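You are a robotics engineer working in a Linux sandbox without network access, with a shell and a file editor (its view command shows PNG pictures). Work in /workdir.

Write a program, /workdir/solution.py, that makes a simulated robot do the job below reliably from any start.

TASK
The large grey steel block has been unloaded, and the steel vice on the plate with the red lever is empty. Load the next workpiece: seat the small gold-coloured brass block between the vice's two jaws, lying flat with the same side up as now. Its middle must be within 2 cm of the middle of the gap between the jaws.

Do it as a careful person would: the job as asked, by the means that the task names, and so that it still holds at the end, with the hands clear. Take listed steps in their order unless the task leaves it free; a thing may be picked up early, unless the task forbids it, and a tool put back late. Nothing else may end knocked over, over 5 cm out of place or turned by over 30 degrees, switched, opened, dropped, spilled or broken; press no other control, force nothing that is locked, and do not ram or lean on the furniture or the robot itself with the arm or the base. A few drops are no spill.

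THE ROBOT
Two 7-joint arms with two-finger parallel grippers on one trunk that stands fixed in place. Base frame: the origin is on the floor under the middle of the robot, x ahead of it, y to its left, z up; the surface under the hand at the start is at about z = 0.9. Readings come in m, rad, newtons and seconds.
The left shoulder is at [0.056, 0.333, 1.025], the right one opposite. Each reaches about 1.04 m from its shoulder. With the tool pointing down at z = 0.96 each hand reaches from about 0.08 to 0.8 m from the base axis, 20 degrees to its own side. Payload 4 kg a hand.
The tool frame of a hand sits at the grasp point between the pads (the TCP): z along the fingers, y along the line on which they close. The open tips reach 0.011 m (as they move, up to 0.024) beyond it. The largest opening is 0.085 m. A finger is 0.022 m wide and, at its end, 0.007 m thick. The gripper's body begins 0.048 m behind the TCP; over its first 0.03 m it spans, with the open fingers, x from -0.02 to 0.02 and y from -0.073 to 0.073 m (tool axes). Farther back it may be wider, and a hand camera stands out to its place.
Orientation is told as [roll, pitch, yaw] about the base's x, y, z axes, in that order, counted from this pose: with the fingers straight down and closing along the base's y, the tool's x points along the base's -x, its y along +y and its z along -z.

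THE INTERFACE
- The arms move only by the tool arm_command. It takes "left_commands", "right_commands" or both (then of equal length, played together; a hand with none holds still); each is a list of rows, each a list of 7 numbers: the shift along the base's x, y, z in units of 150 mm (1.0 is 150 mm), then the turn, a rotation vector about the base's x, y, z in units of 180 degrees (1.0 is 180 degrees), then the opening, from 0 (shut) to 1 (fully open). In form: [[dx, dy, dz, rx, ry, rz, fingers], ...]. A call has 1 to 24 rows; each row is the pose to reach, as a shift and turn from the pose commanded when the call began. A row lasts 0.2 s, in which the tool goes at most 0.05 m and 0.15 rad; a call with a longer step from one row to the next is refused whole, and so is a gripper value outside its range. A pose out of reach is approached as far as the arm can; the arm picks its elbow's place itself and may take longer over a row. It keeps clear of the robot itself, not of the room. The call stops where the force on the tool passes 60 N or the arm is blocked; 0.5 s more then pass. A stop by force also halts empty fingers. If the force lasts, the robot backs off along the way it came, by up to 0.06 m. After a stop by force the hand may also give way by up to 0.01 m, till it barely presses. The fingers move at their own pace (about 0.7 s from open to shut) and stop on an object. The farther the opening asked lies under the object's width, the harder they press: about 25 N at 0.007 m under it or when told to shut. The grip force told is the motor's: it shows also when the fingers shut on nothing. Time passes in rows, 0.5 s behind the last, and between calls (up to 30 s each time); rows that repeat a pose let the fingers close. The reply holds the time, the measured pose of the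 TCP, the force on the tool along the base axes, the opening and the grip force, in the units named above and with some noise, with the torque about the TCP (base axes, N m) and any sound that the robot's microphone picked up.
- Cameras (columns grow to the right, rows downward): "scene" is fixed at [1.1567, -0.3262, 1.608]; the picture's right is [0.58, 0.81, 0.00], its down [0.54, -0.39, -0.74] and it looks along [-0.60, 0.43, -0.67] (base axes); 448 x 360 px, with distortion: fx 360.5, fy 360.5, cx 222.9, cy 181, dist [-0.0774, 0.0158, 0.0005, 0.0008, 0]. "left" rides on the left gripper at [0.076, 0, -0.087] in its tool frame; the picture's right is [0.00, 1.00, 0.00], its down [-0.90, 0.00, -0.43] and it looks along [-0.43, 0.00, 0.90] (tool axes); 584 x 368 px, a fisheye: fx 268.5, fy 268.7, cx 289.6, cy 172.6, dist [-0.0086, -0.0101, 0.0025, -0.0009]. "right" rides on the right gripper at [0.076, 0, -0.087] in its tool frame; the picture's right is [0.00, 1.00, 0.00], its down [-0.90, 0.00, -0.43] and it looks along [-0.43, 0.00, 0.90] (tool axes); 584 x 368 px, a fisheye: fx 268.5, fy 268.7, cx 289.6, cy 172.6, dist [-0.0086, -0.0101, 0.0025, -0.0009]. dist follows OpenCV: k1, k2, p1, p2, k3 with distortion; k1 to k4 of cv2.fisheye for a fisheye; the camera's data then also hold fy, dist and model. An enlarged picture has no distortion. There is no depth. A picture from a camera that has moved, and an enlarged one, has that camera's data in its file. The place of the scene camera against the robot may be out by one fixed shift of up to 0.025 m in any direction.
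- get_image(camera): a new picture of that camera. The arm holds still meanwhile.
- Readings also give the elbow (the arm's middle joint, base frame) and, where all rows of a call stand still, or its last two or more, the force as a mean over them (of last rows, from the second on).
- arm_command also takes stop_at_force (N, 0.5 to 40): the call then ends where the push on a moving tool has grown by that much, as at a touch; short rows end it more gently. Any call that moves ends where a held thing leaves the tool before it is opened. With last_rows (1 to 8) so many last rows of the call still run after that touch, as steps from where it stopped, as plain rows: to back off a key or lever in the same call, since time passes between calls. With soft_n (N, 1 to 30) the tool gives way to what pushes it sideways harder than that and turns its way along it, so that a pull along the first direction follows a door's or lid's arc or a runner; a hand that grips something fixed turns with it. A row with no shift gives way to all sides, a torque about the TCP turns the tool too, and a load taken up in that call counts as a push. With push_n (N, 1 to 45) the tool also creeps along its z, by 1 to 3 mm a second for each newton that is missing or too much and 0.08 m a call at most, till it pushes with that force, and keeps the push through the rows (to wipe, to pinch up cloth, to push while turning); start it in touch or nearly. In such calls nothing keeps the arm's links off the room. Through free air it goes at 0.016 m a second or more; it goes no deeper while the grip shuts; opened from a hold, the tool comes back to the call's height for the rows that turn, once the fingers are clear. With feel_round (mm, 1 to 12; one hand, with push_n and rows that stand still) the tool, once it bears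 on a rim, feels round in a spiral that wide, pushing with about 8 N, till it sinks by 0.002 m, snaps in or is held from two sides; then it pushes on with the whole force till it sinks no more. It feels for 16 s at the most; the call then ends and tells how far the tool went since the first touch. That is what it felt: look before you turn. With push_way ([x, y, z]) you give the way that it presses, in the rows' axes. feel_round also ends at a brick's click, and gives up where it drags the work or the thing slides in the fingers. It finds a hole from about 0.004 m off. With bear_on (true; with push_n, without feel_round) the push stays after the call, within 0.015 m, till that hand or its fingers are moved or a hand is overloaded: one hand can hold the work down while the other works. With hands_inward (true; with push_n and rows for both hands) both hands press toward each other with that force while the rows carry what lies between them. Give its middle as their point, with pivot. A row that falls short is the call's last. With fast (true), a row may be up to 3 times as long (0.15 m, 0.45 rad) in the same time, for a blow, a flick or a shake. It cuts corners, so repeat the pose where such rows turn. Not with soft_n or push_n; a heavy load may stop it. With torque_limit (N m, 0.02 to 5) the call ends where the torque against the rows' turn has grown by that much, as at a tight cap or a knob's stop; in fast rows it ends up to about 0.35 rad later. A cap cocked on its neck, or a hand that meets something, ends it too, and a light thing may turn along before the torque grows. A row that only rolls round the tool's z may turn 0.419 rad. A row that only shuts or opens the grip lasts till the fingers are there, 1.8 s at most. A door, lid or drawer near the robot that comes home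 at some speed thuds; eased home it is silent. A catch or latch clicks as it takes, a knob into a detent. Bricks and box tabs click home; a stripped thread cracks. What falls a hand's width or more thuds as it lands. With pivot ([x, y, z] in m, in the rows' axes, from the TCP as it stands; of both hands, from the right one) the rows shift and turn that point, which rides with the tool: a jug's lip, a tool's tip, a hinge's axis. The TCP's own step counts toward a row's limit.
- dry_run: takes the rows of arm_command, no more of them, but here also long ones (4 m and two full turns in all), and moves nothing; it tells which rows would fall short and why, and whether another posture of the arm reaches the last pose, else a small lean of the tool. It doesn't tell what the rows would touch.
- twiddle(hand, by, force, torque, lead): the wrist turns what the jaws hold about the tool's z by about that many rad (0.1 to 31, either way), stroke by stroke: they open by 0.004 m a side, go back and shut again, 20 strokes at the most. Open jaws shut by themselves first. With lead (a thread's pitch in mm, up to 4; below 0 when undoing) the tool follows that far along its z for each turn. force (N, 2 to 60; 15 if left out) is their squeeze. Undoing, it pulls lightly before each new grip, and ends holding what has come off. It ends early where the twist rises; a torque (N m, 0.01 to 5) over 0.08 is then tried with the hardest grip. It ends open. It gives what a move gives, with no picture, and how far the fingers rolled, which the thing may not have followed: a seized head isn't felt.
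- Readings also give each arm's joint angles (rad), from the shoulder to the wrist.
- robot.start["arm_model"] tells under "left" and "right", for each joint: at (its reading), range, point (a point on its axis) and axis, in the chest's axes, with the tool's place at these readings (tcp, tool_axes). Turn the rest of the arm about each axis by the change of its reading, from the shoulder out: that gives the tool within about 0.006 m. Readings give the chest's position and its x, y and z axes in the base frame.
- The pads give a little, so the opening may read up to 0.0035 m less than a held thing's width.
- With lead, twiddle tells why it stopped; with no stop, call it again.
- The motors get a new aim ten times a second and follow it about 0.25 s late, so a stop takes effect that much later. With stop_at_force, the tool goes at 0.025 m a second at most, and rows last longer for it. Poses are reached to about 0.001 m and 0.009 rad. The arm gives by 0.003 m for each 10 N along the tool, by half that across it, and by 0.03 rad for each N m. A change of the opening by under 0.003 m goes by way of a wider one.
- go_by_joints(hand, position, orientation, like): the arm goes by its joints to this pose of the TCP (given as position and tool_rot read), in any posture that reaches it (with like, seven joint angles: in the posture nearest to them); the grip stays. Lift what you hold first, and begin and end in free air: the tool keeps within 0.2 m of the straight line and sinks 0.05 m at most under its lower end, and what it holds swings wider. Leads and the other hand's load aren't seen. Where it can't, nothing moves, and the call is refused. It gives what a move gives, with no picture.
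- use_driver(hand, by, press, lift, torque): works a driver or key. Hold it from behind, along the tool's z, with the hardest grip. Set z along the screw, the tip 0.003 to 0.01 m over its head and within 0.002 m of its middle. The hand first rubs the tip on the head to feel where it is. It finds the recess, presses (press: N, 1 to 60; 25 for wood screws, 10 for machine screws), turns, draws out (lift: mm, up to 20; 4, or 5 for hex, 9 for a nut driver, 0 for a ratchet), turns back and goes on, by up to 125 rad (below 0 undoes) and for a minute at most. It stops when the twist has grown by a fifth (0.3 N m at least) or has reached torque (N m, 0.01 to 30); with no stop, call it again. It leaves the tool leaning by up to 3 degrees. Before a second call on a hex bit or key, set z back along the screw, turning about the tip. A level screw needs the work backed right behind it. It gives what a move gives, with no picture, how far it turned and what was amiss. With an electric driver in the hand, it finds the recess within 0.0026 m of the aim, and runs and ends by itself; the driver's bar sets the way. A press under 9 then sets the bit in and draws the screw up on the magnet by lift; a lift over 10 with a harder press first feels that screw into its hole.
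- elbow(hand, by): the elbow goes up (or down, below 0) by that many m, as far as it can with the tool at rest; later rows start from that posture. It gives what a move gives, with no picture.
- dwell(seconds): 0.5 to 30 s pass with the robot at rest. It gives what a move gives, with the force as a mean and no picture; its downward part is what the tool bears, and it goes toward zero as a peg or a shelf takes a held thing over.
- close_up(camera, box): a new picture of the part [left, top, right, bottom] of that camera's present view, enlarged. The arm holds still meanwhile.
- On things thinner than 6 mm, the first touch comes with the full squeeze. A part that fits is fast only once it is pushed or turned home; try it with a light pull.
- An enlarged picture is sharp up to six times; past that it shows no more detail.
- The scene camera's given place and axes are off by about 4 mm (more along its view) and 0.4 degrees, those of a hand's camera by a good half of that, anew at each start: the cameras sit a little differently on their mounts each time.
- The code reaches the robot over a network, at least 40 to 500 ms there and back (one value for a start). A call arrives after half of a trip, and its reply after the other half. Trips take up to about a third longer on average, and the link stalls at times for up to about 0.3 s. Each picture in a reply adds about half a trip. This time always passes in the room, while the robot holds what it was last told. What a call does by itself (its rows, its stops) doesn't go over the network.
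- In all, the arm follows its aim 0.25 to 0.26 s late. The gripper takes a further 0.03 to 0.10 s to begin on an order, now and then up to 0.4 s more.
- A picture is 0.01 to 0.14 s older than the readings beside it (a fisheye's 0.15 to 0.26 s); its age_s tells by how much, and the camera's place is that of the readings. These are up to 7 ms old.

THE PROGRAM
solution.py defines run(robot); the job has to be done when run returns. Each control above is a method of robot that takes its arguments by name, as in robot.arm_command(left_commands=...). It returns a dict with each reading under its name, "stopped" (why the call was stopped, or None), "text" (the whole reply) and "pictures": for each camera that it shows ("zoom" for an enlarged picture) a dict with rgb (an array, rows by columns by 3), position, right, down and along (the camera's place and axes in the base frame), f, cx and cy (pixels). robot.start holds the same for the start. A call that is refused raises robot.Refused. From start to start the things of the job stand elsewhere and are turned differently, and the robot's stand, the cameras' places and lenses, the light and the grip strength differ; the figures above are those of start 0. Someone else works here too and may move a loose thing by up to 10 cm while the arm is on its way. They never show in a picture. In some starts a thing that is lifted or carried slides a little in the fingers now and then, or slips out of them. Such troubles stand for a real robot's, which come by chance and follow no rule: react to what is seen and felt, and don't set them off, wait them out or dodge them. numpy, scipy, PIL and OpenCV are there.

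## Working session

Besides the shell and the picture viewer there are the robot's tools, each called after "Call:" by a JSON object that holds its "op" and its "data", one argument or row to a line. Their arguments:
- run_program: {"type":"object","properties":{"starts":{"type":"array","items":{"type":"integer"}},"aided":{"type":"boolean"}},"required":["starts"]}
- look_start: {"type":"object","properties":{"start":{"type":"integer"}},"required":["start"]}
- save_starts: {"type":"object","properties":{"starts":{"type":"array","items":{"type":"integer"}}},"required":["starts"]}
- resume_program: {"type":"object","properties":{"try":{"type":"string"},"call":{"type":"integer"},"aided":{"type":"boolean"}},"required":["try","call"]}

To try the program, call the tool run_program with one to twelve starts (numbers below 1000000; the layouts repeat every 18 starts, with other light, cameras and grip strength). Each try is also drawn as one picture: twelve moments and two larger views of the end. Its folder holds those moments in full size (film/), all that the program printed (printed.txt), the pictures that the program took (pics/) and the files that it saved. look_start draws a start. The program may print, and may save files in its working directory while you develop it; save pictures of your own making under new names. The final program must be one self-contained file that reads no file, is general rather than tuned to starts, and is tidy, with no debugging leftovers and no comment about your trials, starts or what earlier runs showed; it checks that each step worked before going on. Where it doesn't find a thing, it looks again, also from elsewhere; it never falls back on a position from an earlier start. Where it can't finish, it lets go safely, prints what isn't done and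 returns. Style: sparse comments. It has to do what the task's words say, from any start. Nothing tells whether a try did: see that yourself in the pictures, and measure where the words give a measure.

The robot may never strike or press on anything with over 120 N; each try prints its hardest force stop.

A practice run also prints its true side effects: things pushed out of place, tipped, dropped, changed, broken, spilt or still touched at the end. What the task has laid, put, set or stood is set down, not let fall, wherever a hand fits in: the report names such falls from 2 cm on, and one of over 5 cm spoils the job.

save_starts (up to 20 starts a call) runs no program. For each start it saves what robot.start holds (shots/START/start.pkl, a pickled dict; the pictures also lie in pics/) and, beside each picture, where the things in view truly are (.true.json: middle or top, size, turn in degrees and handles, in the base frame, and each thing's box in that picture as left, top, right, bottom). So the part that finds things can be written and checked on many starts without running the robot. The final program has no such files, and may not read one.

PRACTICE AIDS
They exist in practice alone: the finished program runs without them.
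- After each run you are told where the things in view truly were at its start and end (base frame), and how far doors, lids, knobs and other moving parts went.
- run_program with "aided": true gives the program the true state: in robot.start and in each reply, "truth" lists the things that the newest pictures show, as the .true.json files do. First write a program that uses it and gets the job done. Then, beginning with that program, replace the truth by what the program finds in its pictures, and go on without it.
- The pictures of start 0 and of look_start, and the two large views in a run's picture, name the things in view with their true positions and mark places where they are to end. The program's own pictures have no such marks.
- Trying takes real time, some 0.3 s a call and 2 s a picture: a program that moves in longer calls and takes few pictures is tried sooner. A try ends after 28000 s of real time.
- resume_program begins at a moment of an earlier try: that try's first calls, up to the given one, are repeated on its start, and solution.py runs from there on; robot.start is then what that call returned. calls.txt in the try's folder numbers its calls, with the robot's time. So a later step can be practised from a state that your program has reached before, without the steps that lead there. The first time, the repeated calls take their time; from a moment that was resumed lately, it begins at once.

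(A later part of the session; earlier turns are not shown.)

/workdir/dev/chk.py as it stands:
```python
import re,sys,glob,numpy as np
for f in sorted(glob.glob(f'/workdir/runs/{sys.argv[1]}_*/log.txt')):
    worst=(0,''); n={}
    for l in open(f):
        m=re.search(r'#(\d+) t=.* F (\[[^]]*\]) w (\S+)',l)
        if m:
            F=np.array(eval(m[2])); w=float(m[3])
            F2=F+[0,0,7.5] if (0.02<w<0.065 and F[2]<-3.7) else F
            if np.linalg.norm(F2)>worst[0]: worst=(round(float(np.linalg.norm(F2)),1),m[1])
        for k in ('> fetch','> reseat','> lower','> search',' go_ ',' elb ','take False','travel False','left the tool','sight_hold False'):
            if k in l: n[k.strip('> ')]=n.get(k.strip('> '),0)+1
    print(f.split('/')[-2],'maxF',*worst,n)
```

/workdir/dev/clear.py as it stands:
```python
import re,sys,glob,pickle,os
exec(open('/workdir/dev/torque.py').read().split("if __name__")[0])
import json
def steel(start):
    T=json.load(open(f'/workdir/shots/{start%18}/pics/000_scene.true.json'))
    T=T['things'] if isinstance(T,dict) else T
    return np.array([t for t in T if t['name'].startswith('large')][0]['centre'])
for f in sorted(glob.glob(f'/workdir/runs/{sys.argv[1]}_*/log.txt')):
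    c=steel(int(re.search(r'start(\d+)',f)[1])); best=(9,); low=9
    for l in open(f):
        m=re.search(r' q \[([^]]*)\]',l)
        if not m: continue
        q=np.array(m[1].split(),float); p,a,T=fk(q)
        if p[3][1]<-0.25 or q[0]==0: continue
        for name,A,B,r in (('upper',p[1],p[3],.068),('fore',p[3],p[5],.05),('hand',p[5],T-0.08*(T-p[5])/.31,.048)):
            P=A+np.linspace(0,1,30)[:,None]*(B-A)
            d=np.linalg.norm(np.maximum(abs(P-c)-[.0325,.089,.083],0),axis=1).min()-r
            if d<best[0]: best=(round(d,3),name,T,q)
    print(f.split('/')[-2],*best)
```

Call:
{"op": "run_program", "data": {
  "starts": [109,110,111,112,113,114,115,116,117]
}}

```text
start 109: the program ran to its end; ended at 104 s after 47 calls; force stops 0; side effects: none; picture: runs/024_start109/film.png
truly, at the start (base frame, m): brass blank middle [0.574, 0.086, 0.915], turned 48.0 degrees; vice jaws top [0.95, 0.0, 1.012], turned -109.0 degrees; swarf curl middle [0.57, -0.187, 0.909], turned -99.0 degrees; large grey steel block middle [0.38, 0.3, 0.983], turned -90.0 degrees; swarf tin middle [0.59, -0.187, 0.925], turned -90.0 degrees; swarf curl middle [0.583, -0.19, 0.909], turned -93.0 degrees; red T-handle vice wrench middle [0.599, -0.068, 0.912], turned -85.0 degrees; swarf curl middle [0.597, -0.187, 0.909], turned -87.0 degrees; swarf curl middle [0.61, -0.19, 0.909], turned -81.0 degrees; paint brush middle [0.58, -0.377, 0.908], turned -82.0 degrees; aluminium blank middle [0.76, -0.307, 0.92], turned -86.0 degrees
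truly, at the end (base frame, m): brass blank middle [0.951, -0.001, 1.027], turned -17.0 degrees; vice jaws top [0.95, 0.0, 1.012], turned -109.0 degrees; front vice jaw middle [0.91, 0.014, 0.996], slid to 0.0004 (shut -0.012, open 0.022); brass vice spindle middle [0.947, 0.001, 0.969], turned to -65.0 degrees (shut -3960.0, open 2160.0); steel centring vice middle [0.95, 0.0, 0.945], turned -109.0 degrees; back vice jaw middle [0.99, -0.014, 0.996], slid to 0.0004 (shut -0.012, open 0.022); red plate lock lever middle [0.881, -0.126, 0.923], turned to 0.0 degrees (shut 0.0, open 60.0); red T-handle vice wrench middle [0.599, -0.068, 0.912], turned -85.0 degrees; swarf curl middle [0.61, -0.19, 0.909], turned -81.0 degrees; swarf tin middle [0.59, -0.187, 0.925], turned -90.0 degrees; swarf curl middle [0.597, -0.187, 0.909], turned -87.0 degrees; swarf curl middle [0.583, -0.19, 0.909], turned -93.0 degrees; swarf curl middle [0.57, -0.187, 0.909], turned -99.0 degrees; blue shop rag middle [0.622, 0.368, 0.901]; aluminium blank middle [0.76, -0.307, 0.92], turned -86.0 degrees
truly, parts that move: front vice jaw slides from -12 (shut) to 22 (open) mm: 0.4 at the start, 0.4 to 0.4 on the way, 0.4 at the end; brass vice spindle turns from -3960 (shut) to 2160 (open) degrees: -65 at the start, -65 to -65 on the way, -65 at the end; red plate lock lever turns from 0 (shut) to 60 (open) degrees: 0 at the start, 0 to 0 on the way, 0 at the end; back vice jaw slides from -12 (shut) to 22 (open) mm: 0.4 at the start, 0.4 to 0.4 on the way, 0.4 at the end
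INSPECT [0.29 0.06 1.1 ] [-16.8   0.3   0.5]
The brass block is seated between the jaws.

start 110: the program ran to its end; ended at 140 s after 68 calls; force stops 0; side effects: none; picture: runs/024_start110/film.png
truly, at the start (base frame, m): brass blank middle [0.623, 0.014, 0.915], turned -126.0 degrees; vice jaws top [0.9, 0.05, 1.012], turned -109.0 degrees; red T-handle vice wrench middle [0.58, -0.201, 0.912], turned -85.0 degrees; large grey steel block middle [0.33, 0.35, 0.983], turned -90.0 degrees; swarf curl middle [0.551, -0.32, 0.909], turned -99.0 degrees; swarf tin middle [0.571, -0.32, 0.925], turned -90.0 degrees; paint brush middle [0.561, -0.51, 0.908], turned -82.0 degrees
truly, at the end (base frame, m): brass blank middle [0.901, 0.049, 1.027], turned 163.0 degrees; vice jaws top [0.9, 0.05, 1.012], turned -109.0 degrees; front vice jaw middle [0.86, 0.064, 0.996], slid to 0.0004 (shut -0.012, open 0.022); brass vice spindle middle [0.897, 0.051, 0.969], turned to -65.0 degrees (shut -3960.0, open 2160.0); steel centring vice middle [0.9, 0.05, 0.945], turned -109.0 degrees; back vice jaw middle [0.94, 0.036, 0.996], slid to 0.0004 (shut -0.012, open 0.022); red plate lock lever middle [0.831, -0.076, 0.923], turned to 0.0 degrees (shut 0.0, open 60.0); red T-handle vice wrench middle [0.58, -0.201, 0.912], turned -85.0 degrees; blue shop rag middle [0.572, 0.418, 0.901]; paint brush middle [0.561, -0.51, 0.908], turned -82.0 degrees
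truly, parts that move: front vice jaw slides from -12 (shut) to 22 (open) mm: 0.4 at the start, 0.4 to 0.4 on the way, 0.4 at the end; brass vice spindle turns from -3960 (shut) to 2160 (open) degrees: -65 at the start, -65 to -65 on the way, -65 at the end; red plate lock lever turns from 0 (shut) to 60 (open) degrees: 0 at the start, 0 to 0 on the way, 0 at the end; back vice jaw slides from -12 (shut) to 22 (open) mm: 0.4 at the start, 0.4 to 0.4 on the way, 0.4 at the end
LIKENESS 0.54
LIKENESS 0.51
INSPECT [ 0.85 -0.2   0.32] [-16.9  -0.    0.1]
The brass block is seated between the jaws.

start 111: the program ran to its end; ended at 105 s after 48 calls; force stops 0; side effects: none; picture: runs/024_start111/film.png
truly, at the start (base frame, m): brass blank middle [0.479, -0.065, 0.915], turned -160.0 degrees; vice jaws top [0.9, 0.0, 1.012], turned -109.0 degrees; large grey steel block middle [0.33, 0.3, 0.983], turned -90.0 degrees; red T-handle vice wrench middle [0.508, -0.251, 0.912], turned -85.0 degrees; swarf tin middle [0.499, -0.37, 0.925], turned -90.0 degrees; swarf curl middle [0.492, -0.373, 0.909], turned -93.0 degrees; swarf curl middle [0.506, -0.37, 0.909], turned -87.0 degrees; swarf curl middle [0.519, -0.373, 0.909], turned -81.0 degrees; blue shop rag middle [0.572, 0.368, 0.901]; paint brush middle [0.489, -0.56, 0.908], turned -82.0 degrees; aluminium blank middle [0.669, -0.49, 0.92], turned -86.0 degrees
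truly, at the end (base frame, m): brass blank middle [0.9, 0.0, 1.027], turned 163.0 degrees; vice jaws top [0.9, 0.0, 1.012], turned -109.0 degrees; front vice jaw middle [0.86, 0.014, 0.996], slid to 0.0004 (shut -0.012, open 0.022); brass vice spindle middle [0.897, 0.001, 0.969], turned to -65.0 degrees (shut -3960.0, open 2160.0); steel centring vice middle [0.9, 0.0, 0.945], turned -109.0 degrees; back vice jaw middle [0.94, -0.014, 0.996], slid to 0.0004 (shut -0.012, open 0.022); red plate lock lever middle [0.831, -0.126, 0.923], turned to 0.0 degrees (shut 0.0, open 60.0); paint brush middle [0.489, -0.56, 0.908], turned -82.0 degrees; blue shop rag middle [0.572, 0.368, 0.901]; swarf tin middle [0.499, -0.37, 0.925], turned -90.0 degrees; swarf curl middle [0.492, -0.373, 0.909], turned -93.0 degrees; swarf curl middle [0.506, -0.37, 0.909], turned -87.0 degrees; swarf curl middle [0.519, -0.373, 0.909], turned -81.0 degrees; red T-handle vice wrench middle [0.508, -0.251, 0.912], turned -85.0 degrees
truly, parts that move: front vice jaw slides from -12 (shut) to 22 (open) mm: 0.4 at the start, 0.4 to 0.4 on the way, 0.4 at the end; brass vice spindle turns from -3960 (shut) to 2160 (open) degrees: -65 at the start, -65 to -65 on the way, -65 at the end; back vice jaw slides from -12 (shut) to 22 (open) mm: 0.4 at the start, 0.4 to 0.4 on the way, 0.4 at the end; red plate lock lever turns from 0 (shut) to 60 (open) degrees: 0 at the start, 0 to 0 on the way, 0 at the end
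INSPECT [-0.36  0.71 -0.11] [-16.7   0.2   1.3]
The brass block is seated between the jaws.

start 112: the program ran to its end; ended at 109 s after 50 calls; force stops 0; side effects: none; picture: runs/024_start112/film.png
truly, at the start (base frame, m): brass blank middle [0.406, -0.037, 0.915], turned -3.0 degrees; vice jaws top [0.9, 0.0, 1.012], turned -109.0 degrees; large grey steel block middle [0.33, 0.3, 0.983], turned -90.0 degrees; swarf curl middle [0.52, -0.202, 0.909], turned -99.0 degrees; red T-handle vice wrench middle [0.549, -0.083, 0.912], turned -85.0 degrees; swarf tin middle [0.54, -0.202, 0.925], turned -90.0 degrees; swarf curl middle [0.533, -0.205, 0.909], turned -93.0 degrees; paint brush middle [0.53, -0.392, 0.908], turned -82.0 degrees; blue shop rag middle [0.572, 0.368, 0.901]
truly, at the end (base frame, m): brass blank middle [0.901, -0.001, 1.027], turned -17.0 degrees; vice jaws top [0.9, 0.0, 1.012], turned -109.0 degrees; front vice jaw middle [0.86, 0.014, 0.996], slid to 0.0004 (shut -0.012, open 0.022); brass vice spindle middle [0.897, 0.001, 0.969], turned to -65.0 degrees (shut -3960.0, open 2160.0); steel centring vice middle [0.9, 0.0, 0.945], turned -109.0 degrees; back vice jaw middle [0.94, -0.014, 0.996], slid to 0.0004 (shut -0.012, open 0.022); red plate lock lever middle [0.831, -0.126, 0.923], turned to 0.0 degrees (shut 0.0, open 60.0); red T-handle vice wrench middle [0.549, -0.083, 0.912], turned -85.0 degrees; swarf curl middle [0.56, -0.205, 0.909], turned -81.0 degrees; swarf tin middle [0.54, -0.202, 0.925], turned -90.0 degrees; swarf curl middle [0.547, -0.202, 0.909], turned -87.0 degrees; swarf curl middle [0.533, -0.205, 0.909], turned -93.0 degrees; swarf curl middle [0.52, -0.202, 0.909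], turned -99.0 degrees; blue shop rag middle [0.572, 0.368, 0.901]; aluminium blank middle [0.71, -0.322, 0.92], turned -86.0 degrees; paint brush middle [0.53, -0.392, 0.908], turned -82.0 degrees
truly, parts that move: front vice jaw slides from -12 (shut) to 22 (open) mm: 0.4 at the start, 0.4 to 0.4 on the way, 0.4 at the end; brass vice spindle turns from -3960 (shut) to 2160 (open) degrees: -65 at the start, -65 to -65 on the way, -65 at the end; back vice jaw slides from -12 (shut) to 22 (open) mm: 0.4 at the start, 0.4 to 0.4 on the way, 0.4 at the end; red plate lock lever turns from 0 (shut) to 60 (open) degrees: 0 at the start, 0 to 0 on the way, 0 at the end
INSPECT [0.87 0.01 0.06] [-16.1   0.3   0.6]
The brass block is seated between the jaws.

start 113: the program ran to its end; ended at 134 s after 55 calls; force stops 0; side effects: none; picture: runs/024_start113/film.png
truly, at the start (base frame, m): brass blank middle [0.276, 0.019, 0.915], turned 167.0 degrees; vice jaws top [0.9, 0.0, 1.012], turned -109.0 degrees; red T-handle vice wrench middle [0.549, -0.183, 0.912], turned -85.0 degrees; large grey steel block middle [0.33, 0.3, 0.983], turned -90.0 degrees; swarf tin middle [0.54, -0.302, 0.925], turned -90.0 degrees; swarf curl middle [0.533, -0.305, 0.909], turned -93.0 degrees; swarf curl middle [0.547, -0.302, 0.909], turned -87.0 degrees; swarf curl middle [0.56, -0.305, 0.909], turned -81.0 degrees; paint brush middle [0.53, -0.492, 0.908], turned -82.0 degrees; blue shop rag middle [0.572, 0.368, 0.901]; aluminium blank middle [0.71, -0.422, 0.92], turned -86.0 degrees; red plate lock lever middle [0.831, -0.126, 0.923], turned to 0.0 degrees (shut 0.0, open 60.0)
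truly, at the end (base frame, m): brass blank middle [0.9, 0.0, 1.027], turned 163.0 degrees; vice jaws top [0.9, 0.0, 1.012], turned -109.0 degrees; front vice jaw middle [0.86, 0.014, 0.996], slid to 0.0004 (shut -0.012, open 0.022); brass vice spindle middle [0.897, 0.001, 0.969], turned to -65.0 degrees (shut -3960.0, open 2160.0); steel centring vice middle [0.9, 0.0, 0.945], turned -109.0 degrees; back vice jaw middle [0.94, -0.014, 0.996], slid to 0.0004 (shut -0.012, open 0.022); red plate lock lever middle [0.831, -0.126, 0.923], turned to 0.0 degrees (shut 0.0, open 60.0); red T-handle vice wrench middle [0.549, -0.183, 0.912], turned -85.0 degrees; blue shop rag middle [0.572, 0.368, 0.901]; paint brush middle [0.53, -0.492, 0.908], turned -82.0 degrees; swarf curl middle [0.56, -0.305, 0.909], turned -81.0 degrees; swarf tin middle [0.54, -0.302, 0.925], turned -90.0 degrees; swarf curl middle [0.547, -0.302, 0.909], turned -87.0 degrees
truly, parts that move: red plate lock lever turns from 0 (shut) to 60 (open) degrees: 0 at the start, 0 to 0 on the way, 0 at the end; front vice jaw slides from -12 (shut) to 22 (open) mm: 0.4 at the start, 0.4 to 0.4 on the way, 0.4 at the end; brass vice spindle turns from -3960 (shut) to 2160 (open) degrees: -65 at the start, -65 to -65 on the way, -65 at the end; back vice jaw slides from -12 (shut) to 22 (open) mm: 0.4 at the start, 0.4 to 0.4 on the way, 0.4 at the end
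INSPECT [ 0.37  0.08 -0.05] [-16.8   0.3   1. ]
The brass block is seated between the jaws.

start 114: the program ran to its end; ended at 114 s after 47 calls; force stops 0; side effects: none; picture: runs/024_start114/film.png
truly, at the start (base frame, m): brass blank middle [0.475, 0.081, 0.915], turned -99.0 degrees; vice jaws top [0.9, 0.0, 1.012], turned -109.0 degrees; large grey steel block middle [0.33, 0.3, 0.983], turned -90.0 degrees; blue shop rag middle [0.572, 0.368, 0.901]; red T-handle vice wrench middle [0.472, -0.251, 0.912], turned -85.0 degrees; swarf tin middle [0.463, -0.37, 0.925], turned -90.0 degrees
truly, at the end (base frame, m): brass blank middle [0.899, 0.0, 1.027], turned 162.0 degrees; vice jaws top [0.9, 0.0, 1.012], turned -109.0 degrees; front vice jaw middle [0.86, 0.014, 0.996], slid to 0.0004 (shut -0.012, open 0.022); brass vice spindle middle [0.897, 0.001, 0.969], turned to -65.0 degrees (shut -3960.0, open 2160.0); steel centring vice middle [0.9, 0.0, 0.945], turned -109.0 degrees; back vice jaw middle [0.94, -0.014, 0.996], slid to 0.0004 (shut -0.012, open 0.022); red plate lock lever middle [0.831, -0.126, 0.923], turned to 0.0 degrees (shut 0.0, open 60.0); paint brush middle [0.453, -0.56, 0.908], turned -82.0 degrees; blue shop rag middle [0.572, 0.368, 0.901]; swarf curl middle [0.443, -0.37, 0.909], turned -99.0 degrees; swarf tin middle [0.463, -0.37, 0.925], turned -90.0 degrees; swarf curl middle [0.456, -0.373, 0.909], turned -93.0 degrees; swarf curl middle [0.47, -0.37, 0.909], turned -87.0 degrees; swarf curl middle [0.483, -0.373, 0.909], turned -81.0 degrees
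truly, parts that move: front vice jaw slides from -12 (shut) to 22 (open) mm: 0.4 at the start, 0.4 to 0.4 on the way, 0.4 at the end; brass vice spindle turns from -3960 (shut) to 2160 (open) degrees: -65 at the start, -65 to -65 on the way, -65 at the end; back vice jaw slides from -12 (shut) to 22 (open) mm: 0.4 at the start, 0.4 to 0.4 on the way, 0.4 at the end; red plate lock lever turns from 0 (shut) to 60 (open) degrees: 0 at the start, 0 to 0 on the way, 0 at the end
INSPECT [-1.05 -0.13 -0.19] [-17.3   0.5   0.9]
The brass block is seated between the jaws.

start 115: the program ran to its end; ended at 140 s after 58 calls; force stops 0; side effects: none; picture: runs/024_start115/film.png
truly, at the start (base frame, m): brass blank middle [0.483, 0.178, 0.915], turned -23.0 degrees; vice jaws top [0.9, 0.0, 1.012], turned -109.0 degrees; large grey steel block middle [0.33, 0.3, 0.983], turned -90.0 degrees; red T-handle vice wrench middle [0.549, -0.191, 0.912], turned -85.0 degrees; swarf tin middle [0.54, -0.31, 0.925], turned -90.0 degrees; swarf curl middle [0.56, -0.313, 0.909], turned -81.0 degrees; blue shop rag middle [0.572, 0.368, 0.901]
truly, at the end (base frame, m): brass blank middle [0.9, -0.001, 1.027], turned -17.0 degrees; vice jaws top [0.9, 0.0, 1.012], turned -109.0 degrees; front vice jaw middle [0.86, 0.014, 0.996], slid to 0.0004 (shut -0.012, open 0.022); brass vice spindle middle [0.897, 0.001, 0.969], turned to -65.0 degrees (shut -3960.0, open 2160.0); steel centring vice middle [0.9, 0.0, 0.945], turned -109.0 degrees; back vice jaw middle [0.94, -0.014, 0.996], slid to 0.0004 (shut -0.012, open 0.022); red plate lock lever middle [0.831, -0.126, 0.923], turned to 0.0 degrees (shut 0.0, open 60.0); red T-handle vice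 wrench middle [0.549, -0.191, 0.912], turned -85.0 degrees; blue shop rag middle [0.572, 0.368, 0.901]; paint brush middle [0.53, -0.5, 0.908], turned -82.0 degrees; swarf curl middle [0.56, -0.313, 0.909], turned -81.0 degrees
truly, parts that move: front vice jaw slides from -12 (shut) to 22 (open) mm: 0.4 at the start, 0.4 to 0.4 on the way, 0.4 at the end; brass vice spindle turns from -3960 (shut) to 2160 (open) degrees: -65 at the start, -65 to -65 on the way, -65 at the end; back vice jaw slides from -12 (shut) to 22 (open) mm: 0.4 at the start, 0.4 to 0.4 on the way, 0.4 at the end; red plate lock lever turns from 0 (shut) to 60 (open) degrees: 0 at the start, 0 to 0 on the way, 0 at the end
INSPECT [-0.23 -0.03  1.03] [-16.2   0.5   0.1]
The brass block is seated between the jaws.

start 116: the program ran to its end; ended at 107 s after 47 calls; force stops 0; side effects: none; picture: runs/024_start116/film.png
truly, at the start (base frame, m): brass blank middle [0.436, -0.041, 0.915], turned 2.0 degrees; vice jaws top [0.9, -0.05, 1.012], turned -109.0 degrees; large grey steel block middle [0.33, 0.25, 0.983], turned -90.0 degrees; red T-handle vice wrench middle [0.598, -0.301, 0.912], turned -85.0 degrees; blue shop rag middle [0.572, 0.318, 0.901]
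truly, at the end (base frame, m): brass blank middle [0.9, -0.051, 1.027], turned -18.0 degrees; vice jaws top [0.9, -0.05, 1.012], turned -109.0 degrees; front vice jaw middle [0.86, -0.036, 0.996], slid to 0.0004 (shut -0.012, open 0.022); brass vice spindle middle [0.897, -0.049, 0.969], turned to -65.0 degrees (shut -3960.0, open 2160.0); steel centring vice middle [0.9, -0.05, 0.945], turned -109.0 degrees; back vice jaw middle [0.94, -0.064, 0.996], slid to 0.0004 (shut -0.012, open 0.022); red plate lock lever middle [0.831, -0.176, 0.923], turned to 0.0 degrees (shut 0.0, open 60.0); red T-handle vice wrench middle [0.598, -0.301, 0.912], turned -85.0 degrees; blue shop rag middle [0.572, 0.318, 0.901]
truly, parts that move: front vice jaw slides from -12 (shut) to 22 (open) mm: 0.4 at the start, 0.4 to 0.4 on the way, 0.4 at the end; brass vice spindle turns from -3960 (shut) to 2160 (open) degrees: -65 at the start, -65 to -65 on the way, -65 at the end; back vice jaw slides from -12 (shut) to 22 (open) mm: 0.4 at the start, 0.4 to 0.4 on the way, 0.4 at the end; red plate lock lever turns from 0 (shut) to 60 (open) degrees: 0 at the start, 0 to 0 on the way, 0 at the end
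INSPECT [-0.19 -0.34  0.96] [-18.2   0.1   0.3]
The brass block is seated between the jaws.

start 117: the program ran to its end; ended at 101 s after 47 calls; force stops 0; side effects: none; picture: runs/024_start117/film.png
truly, at the start (base frame, m): brass blank middle [0.36, 0.0, 0.915], turned -98.0 degrees; vice jaws top [0.9, 0.05, 1.012], turned -109.0 degrees; red T-handle vice wrench middle [0.549, -0.147, 0.912], turned -85.0 degrees; large grey steel block middle [0.33, 0.35, 0.983], turned -90.0 degrees; swarf tin middle [0.54, -0.266, 0.925], turned -90.0 degrees; swarf curl middle [0.52, -0.266, 0.909], turned -99.0 degrees; swarf curl middle [0.533, -0.269, 0.909], turned -93.0 degrees; swarf curl middle [0.547, -0.266, 0.909], turned -87.0 degrees; swarf curl middle [0.56, -0.269, 0.909], turned -81.0 degrees; blue shop rag middle [0.572, 0.418, 0.901]; paint brush middle [0.53, -0.456, 0.908], turned -82.0 degrees; aluminium blank middle [0.71, -0.386, 0.92], turned -86.0 degrees; red plate lock lever middle [0.831, -0.076, 0.923], turned to 0.0 degrees (shut 0.0, open 60.0)
truly, at the end (base frame, m): brass blank middle [0.901, 0.049, 1.027], turned -17.0 degrees; vice jaws top [0.9, 0.05, 1.012], turned -109.0 degrees; front vice jaw middle [0.86, 0.064, 0.996], slid to 0.0004 (shut -0.012, open 0.022); brass vice spindle middle [0.897, 0.051, 0.969], turned to -65.0 degrees (shut -3960.0, open 2160.0); steel centring vice middle [0.9, 0.05, 0.945], turned -109.0 degrees; back vice jaw middle [0.94, 0.036, 0.996], slid to 0.0004 (shut -0.012, open 0.022); red plate lock lever middle [0.831, -0.076, 0.923], turned to 0.0 degrees (shut 0.0, open 60.0); red T-handle vice wrench middle [0.549, -0.147, 0.912], turned -85.0 degrees;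 blue shop rag middle [0.572, 0.418, 0.901]; paint brush middle [0.53, -0.456, 0.908], turned -82.0 degrees
truly, parts that move: red plate lock lever turns from 0 (shut) to 60 (open) degrees: 0 at the start, 0 to 0 on the way, 0 at the end; front vice jaw slides from -12 (shut) to 22 (open) mm: 0.4 at the start, 0.4 to 0.4 on the way, 0.4 at the end; brass vice spindle turns from -3960 (shut) to 2160 (open) degrees: -65 at the start, -65 to -65 on the way, -65 at the end; back vice jaw slides from -12 (shut) to 22 (open) mm: 0.4 at the start, 0.4 to 0.4 on the way, 0.4 at the end
INSPECT [ 0.94 -0.36  0.1 ] [-16.9   0.7  -0. ]
The brass block is seated between the jaws.
```

```bash
cd /workdir/dev; python chk.py 024; python clear.py 024 | cut -c1-60
```

```text
024_start109 maxF 4.5 19 {'go_': 1, 'fetch': 2, 'lower': 1}
024_start110 maxF 5.0 32 {'go_': 1, 'fetch': 4, 'lower': 1}
024_start111 maxF 3.9 29 {'go_': 1, 'fetch': 2, 'lower': 1}
024_start112 maxF 3.7 24 {'go_': 1, 'fetch': 3, 'lower': 1}
024_start113 maxF 4.0 36 {'go_': 1, 'fetch': 3, 'take False': 1, 'lower': 1}
024_start114 maxF 3.7 41 {'go_': 1, 'fetch': 2, 'lower': 1}
024_start115 maxF 3.8 19 {'go_': 1, 'fetch': 3, 'lower': 1}
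024_start116 maxF 3.9 22 {'go_': 1, 'fetch': 2, 'lower': 1}
024_start117 maxF 3.7 22 {'go_': 1, 'fetch': 2, 'lower': 1}
024_start109 0.051 upper [ 0.948 -0.     1.033] [ 0.382  1.0
024_start110 0.053 upper [0.656 0.132 0.926] [ 0.035  0.878 
024_start111 0.05 upper [ 0.9   -0.001  1.038] [ 0.485  0.93
024_start112 0.049 upper [0.9   0.    1.036] [ 0.492  0.944 
024_start113 0.05 upper [0.897 0.001 1.034] [ 0.6    0.96   
024_start114 0.053 upper [0.896 0.    1.032] [ 0.464  0.92  
024_start115 0.041 upper [0.601 0.018 0.924] [ 0.269  0.951 
024_start116 0.043 upper [ 0.901 -0.05   1.035] [ 0.485  0.9
024_start117 0.049 upper [0.901 0.049 1.036] [ 0.258  0.909 
```

Call:
{"op": "run_program", "data": {
  "starts": [118,119,120,121,122,123,124,125,126]
}}

```text
start 118: the program ran to its end; ended at 127 s after 54 calls; force stops 0; side effects: none; picture: runs/025_start118/film.png
truly, at the start (base frame, m): brass blank middle [0.273, -0.073, 0.915], turned -132.0 degrees; vice jaws top [0.9, 0.0, 1.012], turned -109.0 degrees; large grey steel block middle [0.33, 0.3, 0.983], turned -90.0 degrees; swarf tin middle [0.54, -0.248, 0.925], turned -90.0 degrees; swarf curl middle [0.533, -0.251, 0.909], turned -93.0 degrees; red T-handle vice wrench middle [0.549, -0.129, 0.912], turned -85.0 degrees; swarf curl middle [0.547, -0.248, 0.909], turned -87.0 degrees; swarf curl middle [0.56, -0.251, 0.909], turned -81.0 degrees; paint brush middle [0.53, -0.438, 0.908], turned -82.0 degrees; aluminium blank middle [0.71, -0.368, 0.92], turned -86.0 degrees; blue shop rag middle [0.572, 0.368, 0.901]
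truly, at the end (base frame, m): brass blank middle [0.901, 0.0, 1.027], turned 163.0 degrees; vice jaws top [0.9, 0.0, 1.012], turned -109.0 degrees; front vice jaw middle [0.86, 0.014, 0.996], slid to 0.0004 (shut -0.012, open 0.022); brass vice spindle middle [0.897, 0.001, 0.969], turned to -65.0 degrees (shut -3960.0, open 2160.0); steel centring vice middle [0.9, 0.0, 0.945], turned -109.0 degrees; back vice jaw middle [0.94, -0.014, 0.996], slid to 0.0004 (shut -0.012, open 0.022); red plate lock lever middle [0.831, -0.126, 0.923], turned to 0.0 degrees (shut 0.0, open 60.0); red T-handle vice wrench middle [0.549, -0.129, 0.912], turned -85.0 degrees; swarf curl middle [0.56, -0.251, 0.909], turned -81.0 degrees; swarf tin middle [0.54, -0.248, 0.925], turned -90.0 degrees; swarf curl middle [0.547, -0.248, 0.909], turned -87.0 degrees; blue shop rag middle [0.572, 0.368, 0.901]; swarf curl middle [0.533, -0.251, 0.909], turned -93.0 degrees; paint brush middle [0.53, -0.438, 0.908], turned -82.0 degrees
truly, parts that move: front vice jaw slides from -12 (shut) to 22 (open) mm: 0.4 at the start, 0.4 to 0.4 on the way, 0.4 at the end; brass vice spindle turns from -3960 (shut) to 2160 (open) degrees: -65 at the start, -65 to -65 on the way, -65 at the end; back vice jaw slides from -12 (shut) to 22 (open) mm: 0.4 at the start, 0.4 to 0.4 on the way, 0.4 at the end; red plate lock lever turns from 0 (shut) to 60 (open) degrees: 0 at the start, 0 to 0 on the way, 0 at the end
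INSPECT [0.25 1.   0.56] [-17.1   0.5   0.6]
The brass block is seated between the jaws.

start 119: the program ran to its end; ended at 190 s after 80 calls; force stops 0; side effects: none; picture: runs/025_start119/film.png
truly, at the start (base frame, m): brass blank middle [0.298, -0.064, 0.915], turned 178.0 degrees; vice jaws top [0.9, 0.05, 1.012], turned -109.0 degrees; swarf tin middle [0.54, -0.19, 0.925], turned -90.0 degrees; swarf curl middle [0.533, -0.193, 0.909], turned -93.0 degrees; large grey steel block middle [0.33, 0.35, 0.983], turned -90.0 degrees; swarf curl middle [0.547, -0.19, 0.909], turned -87.0 degrees; swarf curl middle [0.56, -0.193, 0.909], turned -81.0 degrees; red T-handle vice wrench middle [0.549, -0.071, 0.912], turned -85.0 degrees; paint brush middle [0.53, -0.38, 0.908], turned -82.0 degrees; blue shop rag middle [0.572, 0.418, 0.901]; aluminium blank middle [0.71, -0.31, 0.92], turned -86.0 degrees; aluminium blank middle [0.7, -0.43, 0.92], turned -96.0 degrees
truly, at the end (base frame, m): brass blank middle [0.9, 0.05, 1.027], turned 163.0 degrees; vice jaws top [0.9, 0.05, 1.012], turned -109.0 degrees; front vice jaw middle [0.86, 0.064, 0.996], slid to 0.0004 (shut -0.012, open 0.022); brass vice spindle middle [0.897, 0.051, 0.969], turned to -65.0 degrees (shut -3960.0, open 2160.0); steel centring vice middle [0.9, 0.05, 0.945], turned -109.0 degrees; back vice jaw middle [0.94, 0.036, 0.996], slid to 0.0004 (shut -0.012, open 0.022); red plate lock lever middle [0.831, -0.076, 0.923], turned to 0.0 degrees (shut 0.0, open 60.0); red T-handle vice wrench middle [0.549, -0.071, 0.912], turned -85.0 degrees; swarf curl middle [0.56, -0.193, 0.909], turned -81.0 degrees; swarf tin middle [0.54, -0.19, 0.925],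 turned -90.0 degrees; swarf curl middle [0.547, -0.19, 0.909], turned -87.0 degrees; blue shop rag middle [0.572, 0.418, 0.901]; swarf curl middle [0.533, -0.193, 0.909], turned -93.0 degrees; paint brush middle [0.53, -0.38, 0.908], turned -82.0 degrees
truly, parts that move: front vice jaw slides from -12 (shut) to 22 (open) mm: 0.4 at the start, 0.4 to 0.4 on the way, 0.4 at the end; brass vice spindle turns from -3960 (shut) to 2160 (open) degrees: -65 at the start, -65 to -65 on the way, -65 at the end; red plate lock lever turns from 0 (shut) to 60 (open) degrees: 0 at the start, 0 to 0 on the way, 0 at the end; back vice jaw slides from -12 (shut) to 22 (open) mm: 0.4 at the start, 0.4 to 0.4 on the way, 0.4 at the end
STOP 35 ['load'] stopped in row 9 (left hand): the held thing left the tool; the commanded pose is now the 
LIKENESS 0.49
STOP 46 ['load'] stopped in row 9 (left hand): the held thing left the tool; the commanded pose is now the 
LIKENESS 0.49
LIKENESS 0.51
INSPECT [0.2  0.36 0.67] [-16.2   0.2   1.9]
The brass block is seated between the jaws.

start 120: the program ran to its end; ended at 125 s after 48 calls; force stops 0; side effects: none; picture: runs/025_start120/film.png
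truly, at the start (base frame, m): brass blank middle [0.364, -0.083, 0.915], turned 137.0 degrees; vice jaws top [0.9, 0.0, 1.012], turned -109.0 degrees; red T-handle vice wrench middle [0.549, -0.17, 0.912], turned -85.0 degrees; swarf tin middle [0.54, -0.289, 0.925], turned -90.0 degrees; swarf curl middle [0.533, -0.292, 0.909], turned -93.0 degrees; swarf curl middle [0.547, -0.289, 0.909], turned -87.0 degrees; swarf curl middle [0.56, -0.292, 0.909], turned -81.0 degrees; large grey steel block middle [0.33, 0.3, 0.983], turned -90.0 degrees; paint brush middle [0.53, -0.479, 0.908], turned -82.0 degrees; aluminium blank middle [0.71, -0.409, 0.92], turned -86.0 degrees
truly, at the end (base frame, m): brass blank middle [0.9, 0.0, 1.027], turned 163.0 degrees; vice jaws top [0.9, 0.0, 1.012], turned -109.0 degrees; front vice jaw middle [0.86, 0.014, 0.996], slid to 0.0004 (shut -0.012, open 0.022); brass vice spindle middle [0.897, 0.001, 0.969], turned to -65.0 degrees (shut -3960.0, open 2160.0); steel centring vice middle [0.9, 0.0, 0.945], turned -109.0 degrees; back vice jaw middle [0.94, -0.014, 0.996], slid to 0.0004 (shut -0.012, open 0.022); red plate lock lever middle [0.831, -0.126, 0.923], turned to 0.0 degrees (shut 0.0, open 60.0); red T-handle vice wrench middle [0.549, -0.17, 0.912], turned -85.0 degrees; blue shop rag middle [0.572, 0.368, 0.901]; paint brush middle [0.53, -0.479, 0.908], turned -82.0 degrees; swarf curl middle [0.56, -0.292, 0.909], turned -81.0 degrees; swarf tin middle [0.54, -0.289, 0.925], turned -90.0 degrees; swarf curl middle [0.547, -0.289, 0.909], turned -87.0 degrees; swarf curl middle [0.533, -0.292, 0.909], turned -93.0 degrees
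truly, parts that move: front vice jaw slides from -12 (shut) to 22 (open) mm: 0.4 at the start, 0.4 to 0.4 on the way, 0.4 at the end; brass vice spindle turns from -3960 (shut) to 2160 (open) degrees: -65 at the start, -65 to -65 on the way, -65 at the end; back vice jaw slides from -12 (shut) to 22 (open) mm: 0.4 at the start, 0.4 to 0.4 on the way, 0.4 at the end; red plate lock lever turns from 0 (shut) to 60 (open) degrees: 0 at the start, 0 to 0 on the way, 0 at the end
INSPECT [-1.15  0.3   0.66] [-16.7   0.5   1.7]
The brass block is seated between the jaws.

start 121: the program ran to its end; ended at 122 s after 49 calls; force stops 0; side effects: none; picture: runs/025_start121/film.png
truly, at the start (base frame, m): brass blank middle [0.562, 0.078, 0.915], turned -112.0 degrees; vice jaws top [0.95, 0.0, 1.012], turned -109.0 degrees; large grey steel block middle [0.38, 0.3, 0.983], turned -90.0 degrees; red T-handle vice wrench middle [0.599, -0.108, 0.912], turned -85.0 degrees; swarf tin middle [0.59, -0.227, 0.925], turned -90.0 degrees; swarf curl middle [0.583, -0.23, 0.909], turned -93.0 degrees; swarf curl middle [0.597, -0.227, 0.909], turned -87.0 degrees; swarf curl middle [0.61, -0.23, 0.909], turned -81.0 degrees; blue shop rag middle [0.622, 0.368, 0.901]; paint brush middle [0.58, -0.417, 0.908], turned -82.0 degrees; aluminium blank middle [0.76, -0.347, 0.92], turned -86.0 degrees
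truly, at the end (base frame, m): brass blank middle [0.951, 0.0, 1.027], turned -17.0 degrees; vice jaws top [0.95, 0.0, 1.012], turned -109.0 degrees; front vice jaw middle [0.91, 0.014, 0.996], slid to 0.0004 (shut -0.012, open 0.022); brass vice spindle middle [0.947, 0.001, 0.969], turned to -65.0 degrees (shut -3960.0, open 2160.0); steel centring vice middle [0.95, 0.0, 0.945], turned -109.0 degrees; back vice jaw middle [0.99, -0.014, 0.996], slid to 0.0004 (shut -0.012, open 0.022); red plate lock lever middle [0.881, -0.126, 0.923], turned to 0.0 degrees (shut 0.0, open 60.0); red T-handle vice wrench middle [0.599, -0.108, 0.912], turned -85.0 degrees; swarf curl middle [0.61, -0.23, 0.909], turned -81.0 degrees; swarf tin middle [0.59, -0.227, 0.925], turned -90.0 degrees; swarf curl middle [0.597, -0.227, 0.909], turned -87.0 degrees; swarf curl middle [0.583, -0.23, 0.909], turned -93.0 degrees; blue shop rag middle [0.622, 0.368, 0.901]; aluminium blank middle [0.76, -0.347, 0.92], turned -86.0 degrees
truly, parts that move: front vice jaw slides from -12 (shut) to 22 (open) mm: 0.4 at the start, 0.4 to 0.4 on the way, 0.4 at the end; brass vice spindle turns from -3960 (shut) to 2160 (open) degrees: -65 at the start, -65 to -65 on the way, -65 at the end; red plate lock lever turns from 0 (shut) to 60 (open) degrees: 0 at the start, 0 to 0 on the way, 0 at the end; back vice jaw slides from -12 (shut) to 22 (open) mm: 0.4 at the start, 0.4 to 0.4 on the way, 0.4 at the end
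INSPECT [0.21 0.09 0.39] [-16.9   0.5   0.7]
The brass block is seated between the jaws.

start 122: the program ran to its end; ended at 156 s after 61 calls; force stops 0; side effects: none; picture: runs/025_start122/film.png
truly, at the start (base frame, m): brass blank middle [0.312, 0.186, 0.915], turned 8.0 degrees; vice jaws top [0.9, 0.05, 1.012], turned -109.0 degrees; large grey steel block middle [0.33, 0.35, 0.983], turned -90.0 degrees; red T-handle vice wrench middle [0.549, -0.045, 0.912], turned -85.0 degrees; swarf curl middle [0.52, -0.164, 0.909], turned -99.0 degrees; swarf tin middle [0.54, -0.164, 0.925], turned -90.0 degrees; swarf curl middle [0.533, -0.167, 0.909], turned -93.0 degrees; swarf curl middle [0.547, -0.164, 0.909], turned -87.0 degrees; blue shop rag middle [0.572, 0.418, 0.901]
truly, at the end (base frame, m): brass blank middle [0.901, 0.05, 1.027], turned -17.0 degrees; vice jaws top [0.9, 0.05, 1.012], turned -109.0 degrees; front vice jaw middle [0.86, 0.064, 0.996], slid to 0.0004 (shut -0.012, open 0.022); brass vice spindle middle [0.897, 0.051, 0.969], turned to -65.0 degrees (shut -3960.0, open 2160.0); steel centring vice middle [0.9, 0.05, 0.945], turned -109.0 degrees; back vice jaw middle [0.94, 0.036, 0.996], slid to 0.0004 (shut -0.012, open 0.022); red plate lock lever middle [0.831, -0.076, 0.923], turned to 0.0 degrees (shut 0.0, open 60.0); red T-handle vice wrench middle [0.549, -0.045, 0.912], turned -85.0 degrees; swarf curl middle [0.56, -0.167, 0.909], turned -81.0 degrees; swarf tin middle [0.54, -0.164, 0.925], turned -90.0 degrees; swarf curl middle [0.547, -0.164, 0.909], turned -87.0 degrees; swarf curl middle [0.533, -0.167, 0.909], turned -93.0 degrees; swarf curl middle [0.52, -0.164, 0.909],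 turned -99.0 degrees; blue shop rag middle [0.572, 0.418, 0.901]; aluminium blank middle [0.71, -0.284, 0.92], turned -86.0 degrees
truly, parts that move: front vice jaw slides from -12 (shut) to 22 (open) mm: 0.4 at the start, 0.4 to 0.4 on the way, 0.4 at the end; brass vice spindle turns from -3960 (shut) to 2160 (open) degrees: -65 at the start, -65 to -65 on the way, -65 at the end; red plate lock lever turns from 0 (shut) to 60 (open) degrees: 0 at the start, 0 to 0 on the way, 0 at the end; back vice jaw slides from -12 (shut) to 22 (open) mm: 0.4 at the start, 0.4 to 0.4 on the way, 0.4 at the end
STOP 32 ['load'] stopped in row 10 (left hand): the held thing left the tool; the commanded pose is now the
LIKENESS 0.54
INSPECT [0.47 0.24 0.07] [-17.3   0.4   0.1]
The brass block is seated between the jaws.

start 123: the program ran to its end; ended at 204 s after 94 calls; force stops 0; side effects: none; picture: runs/025_start123/film.png
truly, at the start (base frame, m): brass blank middle [0.338, 0.127, 0.915], turned -81.0 degrees; vice jaws top [0.9, 0.0, 1.012], turned -109.0 degrees; large grey steel block middle [0.33, 0.3, 0.983], turned -90.0 degrees; blue shop rag middle [0.572, 0.368, 0.901]; red T-handle vice wrench middle [0.482, -0.251, 0.912], turned -85.0 degrees; swarf tin middle [0.473, -0.37, 0.925], turned -90.0 degrees; swarf curl middle [0.466, -0.373, 0.909], turned -93.0 degrees; swarf curl middle [0.493, -0.373, 0.909], turned -81.0 degrees
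truly, at the end (base frame, m): brass blank middle [0.901, -0.001, 1.027], turned -18.0 degrees; vice jaws top [0.9, 0.0, 1.012], turned -109.0 degrees; front vice jaw middle [0.86, 0.014, 0.996], slid to 0.0004 (shut -0.012, open 0.022); brass vice spindle middle [0.897, 0.001, 0.969], turned to -65.0 degrees (shut -3960.0, open 2160.0); steel centring vice middle [0.9, 0.0, 0.945], turned -109.0 degrees; back vice jaw middle [0.94, -0.014, 0.996], slid to 0.0004 (shut -0.012, open 0.022); red plate lock lever middle [0.831, -0.126, 0.923], turned to 0.0 degrees (shut 0.0, open 60.0); paint brush middle [0.463, -0.56, 0.908], turned -82.0 degrees; blue shop rag middle [0.572, 0.368, 0.901]; swarf curl middle [0.453, -0.37, 0.909], turned -99.0 degrees; swarf tin middle [0.473, -0.37, 0.925], turned -90.0 degrees; swarf curl middle [0.466, -0.373, 0.909], turned -93.0 degrees; swarf curl middle [0.48, -0.37, 0.909], turned -87.0 degrees; swarf curl middle [0.493, -0.373, 0.909], turned -81.0 degrees
truly, parts that move: front vice jaw slides from -12 (shut) to 22 (open) mm: 0.4 at the start, 0.4 to 0.4 on the way, 0.4 at the end; brass vice spindle turns from -3960 (shut) to 2160 (open) degrees: -65 at the start, -65 to -65 on the way, -65 at the end; back vice jaw slides from -12 (shut) to 22 (open) mm: 0.4 at the start, 0.4 to 0.4 on the way, 0.4 at the end; red plate lock lever turns from 0 (shut) to 60 (open) degrees: 0 at the start, 0 to 0 on the way, 0 at the end
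STOP 32 ['load'] stopped in row 10 (left hand): the held thing left the tool; the commanded pose is now the
LIKENESS 0.57
LIKENESS 0.51
LIKENESS 0.52
LIKENESS 0.52
INSPECT [ 0.81 -0.16  0.03] [-17.7   0.6   0. ]
The brass block is seated between the jaws.

start 124: the program ran to its end; ended at 119 s after 51 calls; force stops 0; side effects: none; picture: runs/025_start124/film.png
truly, at the start (base frame, m): brass blank middle [0.718, -0.044, 0.915], turned -77.0 degrees; vice jaws top [0.9, 0.0, 1.012], turned -109.0 degrees; large grey steel block middle [0.33, 0.3, 0.983], turned -90.0 degrees; red T-handle vice wrench middle [0.549, -0.176, 0.912], turned -85.0 degrees; swarf curl middle [0.52, -0.295, 0.909], turned -99.0 degrees; swarf tin middle [0.54, -0.295, 0.925], turned -90.0 degrees; swarf curl middle [0.533, -0.298, 0.909], turned -93.0 degrees; swarf curl middle [0.547, -0.295, 0.909], turned -87.0 degrees; blue shop rag middle [0.572, 0.368, 0.901]; paint brush middle [0.53, -0.485, 0.908], turned -82.0 degrees; aluminium blank middle [0.71, -0.415, 0.92], turned -86.0 degrees
truly, at the end (base frame, m): brass blank middle [0.901, 0.0, 1.027], turned -17.0 degrees; vice jaws top [0.9, 0.0, 1.012], turned -109.0 degrees; front vice jaw middle [0.86, 0.014, 0.996], slid to 0.0004 (shut -0.012, open 0.022); brass vice spindle middle [0.897, 0.001, 0.969], turned to -65.0 degrees (shut -3960.0, open 2160.0); steel centring vice middle [0.9, 0.0, 0.945], turned -109.0 degrees; back vice jaw middle [0.94, -0.014, 0.996], slid to 0.0004 (shut -0.012, open 0.022); red plate lock lever middle [0.831, -0.126, 0.923], turned to 0.0 degrees (shut 0.0, open 60.0); red T-handle vice wrench middle [0.549, -0.176, 0.912], turned -85.0 degrees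; blue shop rag middle [0.572, 0.368, 0.901]; paint brush middle [0.53, -0.485, 0.908], turned -82.0 degrees; swarf curl middle [0.56, -0.298, 0.909], turned -81.0 degrees; swarf tin middle [0.54, -0.295, 0.925], turned -90.0 degrees; swarf curl middle [0.547, -0.295, 0.909], turned -87.0 degrees
truly, parts that move: front vice jaw slides from -12 (shut) to 22 (open) mm: 0.4 at the start, 0.4 to 0.4 on the way, 0.4 at the end; brass vice spindle turns from -3960 (shut) to 2160 (open) degrees: -65 at the start, -65 to -65 on the way, -65 at the end; back vice jaw slides from -12 (shut) to 22 (open) mm: 0.4 at the start, 0.4 to 0.4 on the way, 0.4 at the end; red plate lock lever turns from 0 (shut) to 60 (open) degrees: 0 at the start, 0 to 0 on the way, 0 at the end
INSPECT [ 0.46  0.21 -0.07] [-16.5   0.5   0.9]
The brass block is seated between the jaws.

start 125: the program ran to its end; ended at 138 s after 58 calls; force stops 0; side effects: none; picture: runs/025_start125/film.png
truly, at the start (base frame, m): brass blank middle [0.671, -0.092, 0.915], turned -81.0 degrees; vice jaws top [0.9, 0.0, 1.012], turned -109.0 degrees; large grey steel block middle [0.33, 0.3, 0.983], turned -90.0 degrees; red T-handle vice wrench middle [0.549, -0.284, 0.912], turned -85.0 degrees; swarf tin middle [0.54, -0.403, 0.925], turned -90.0 degrees; blue shop rag middle [0.572, 0.368, 0.901]
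truly, at the end (base frame, m): brass blank middle [0.901, -0.001, 1.027], turned 163.0 degrees; vice jaws top [0.9, 0.0, 1.012], turned -109.0 degrees; front vice jaw middle [0.86, 0.014, 0.996], slid to 0.0004 (shut -0.012, open 0.022); brass vice spindle middle [0.897, 0.001, 0.969], turned to -65.0 degrees (shut -3960.0, open 2160.0); steel centring vice middle [0.9, 0.0, 0.945], turned -109.0 degrees; back vice jaw middle [0.94, -0.014, 0.996], slid to 0.0004 (shut -0.012, open 0.022); red plate lock lever middle [0.831, -0.126, 0.923], turned to 0.0 degrees (shut 0.0, open 60.0); blue shop rag middle [0.572, 0.368, 0.901]; paint brush middle [0.53, -0.593, 0.908], turned -82.0 degrees; swarf tin middle [0.54, -0.403, 0.925], turned -90.0 degrees; swarf curl middle [0.533, -0.406, 0.909], turned -93.0 degrees; red T-handle vice wrench middle [0.549, -0.284, 0.912], turned -85.0 degrees; swarf curl middle [0.547, -0.403, 0.909], turned -87.0 degrees
truly, parts that move: front vice jaw slides from -12 (shut) to 22 (open) mm: 0.4 at the start, 0.4 to 0.4 on the way, 0.4 at the end; brass vice spindle turns from -3960 (shut) to 2160 (open) degrees: -65 at the start, -65 to -65 on the way, -65 at the end; back vice jaw slides from -12 (shut) to 22 (open) mm: 0.4 at the start, 0.4 to 0.4 on the way, 0.4 at the end; red plate lock lever turns from 0 (shut) to 60 (open) degrees: 0 at the start, 0 to 0 on the way, 0 at the end
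INSPECT [ 0.58 -0.52  0.22] [-17.    0.5   0.4]
The brass block is seated between the jaws.

start 126: the program ran to its end; ended at 115 s after 47 calls; force stops 0; side effects: none; picture: runs/025_start126/film.png
truly, at the start (base frame, m): brass blank middle [0.365, 0.137, 0.915], turned -39.0 degrees; vice jaws top [0.95, 0.05, 1.012], turned -109.0 degrees; large grey steel block middle [0.38, 0.35, 0.983], turned -90.0 degrees; red T-handle vice wrench middle [0.599, -0.053, 0.912], turned -85.0 degrees; swarf tin middle [0.59, -0.172, 0.925], turned -90.0 degrees; paint brush middle [0.58, -0.362, 0.908], turned -82.0 degrees
truly, at the end (base frame, m): brass blank middle [0.95, 0.049, 1.027], turned -17.0 degrees; vice jaws top [0.95, 0.05, 1.012], turned -109.0 degrees; front vice jaw middle [0.91, 0.064, 0.996], slid to 0.0004 (shut -0.012, open 0.022); brass vice spindle middle [0.947, 0.051, 0.969], turned to -65.0 degrees (shut -3960.0, open 2160.0); steel centring vice middle [0.95, 0.05, 0.945], turned -109.0 degrees; back vice jaw middle [0.99, 0.036, 0.996], slid to 0.0004 (shut -0.012, open 0.022); red plate lock lever middle [0.881, -0.076, 0.923], turned to 0.0 degrees (shut 0.0, open 60.0); red T-handle vice wrench middle [0.599, -0.053, 0.912], turned -85.0 degrees; swarf curl middle [0.61, -0.175, 0.909], turned -81.0 degrees; swarf tin middle [0.59, -0.172, 0.925], turned -90.0 degrees; swarf curl middle [0.597, -0.172, 0.909], turned -87.0 degrees; blue shop rag middle [0.622, 0.418, 0.901]; aluminium blank middle [0.76, -0.292, 0.92], turned -86.0 degrees
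truly, parts that move: front vice jaw slides from -12 (shut) to 22 (open) mm: 0.4 at the start, 0.4 to 0.4 on the way, 0.4 at the end; brass vice spindle turns from -3960 (shut) to 2160 (open) degrees: -65 at the start, -65 to -65 on the way, -65 at the end; red plate lock lever turns from 0 (shut) to 60 (open) degrees: 0 at the start, 0 to 0 on the way, 0 at the end; back vice jaw slides from -12 (shut) to 22 (open) mm: 0.4 at the start, 0.4 to 0.4 on the way, 0.4 at the end
INSPECT [-0.64 -0.37  0.27] [-17.5   0.3   0.1]
The brass block is seated between the jaws.
```

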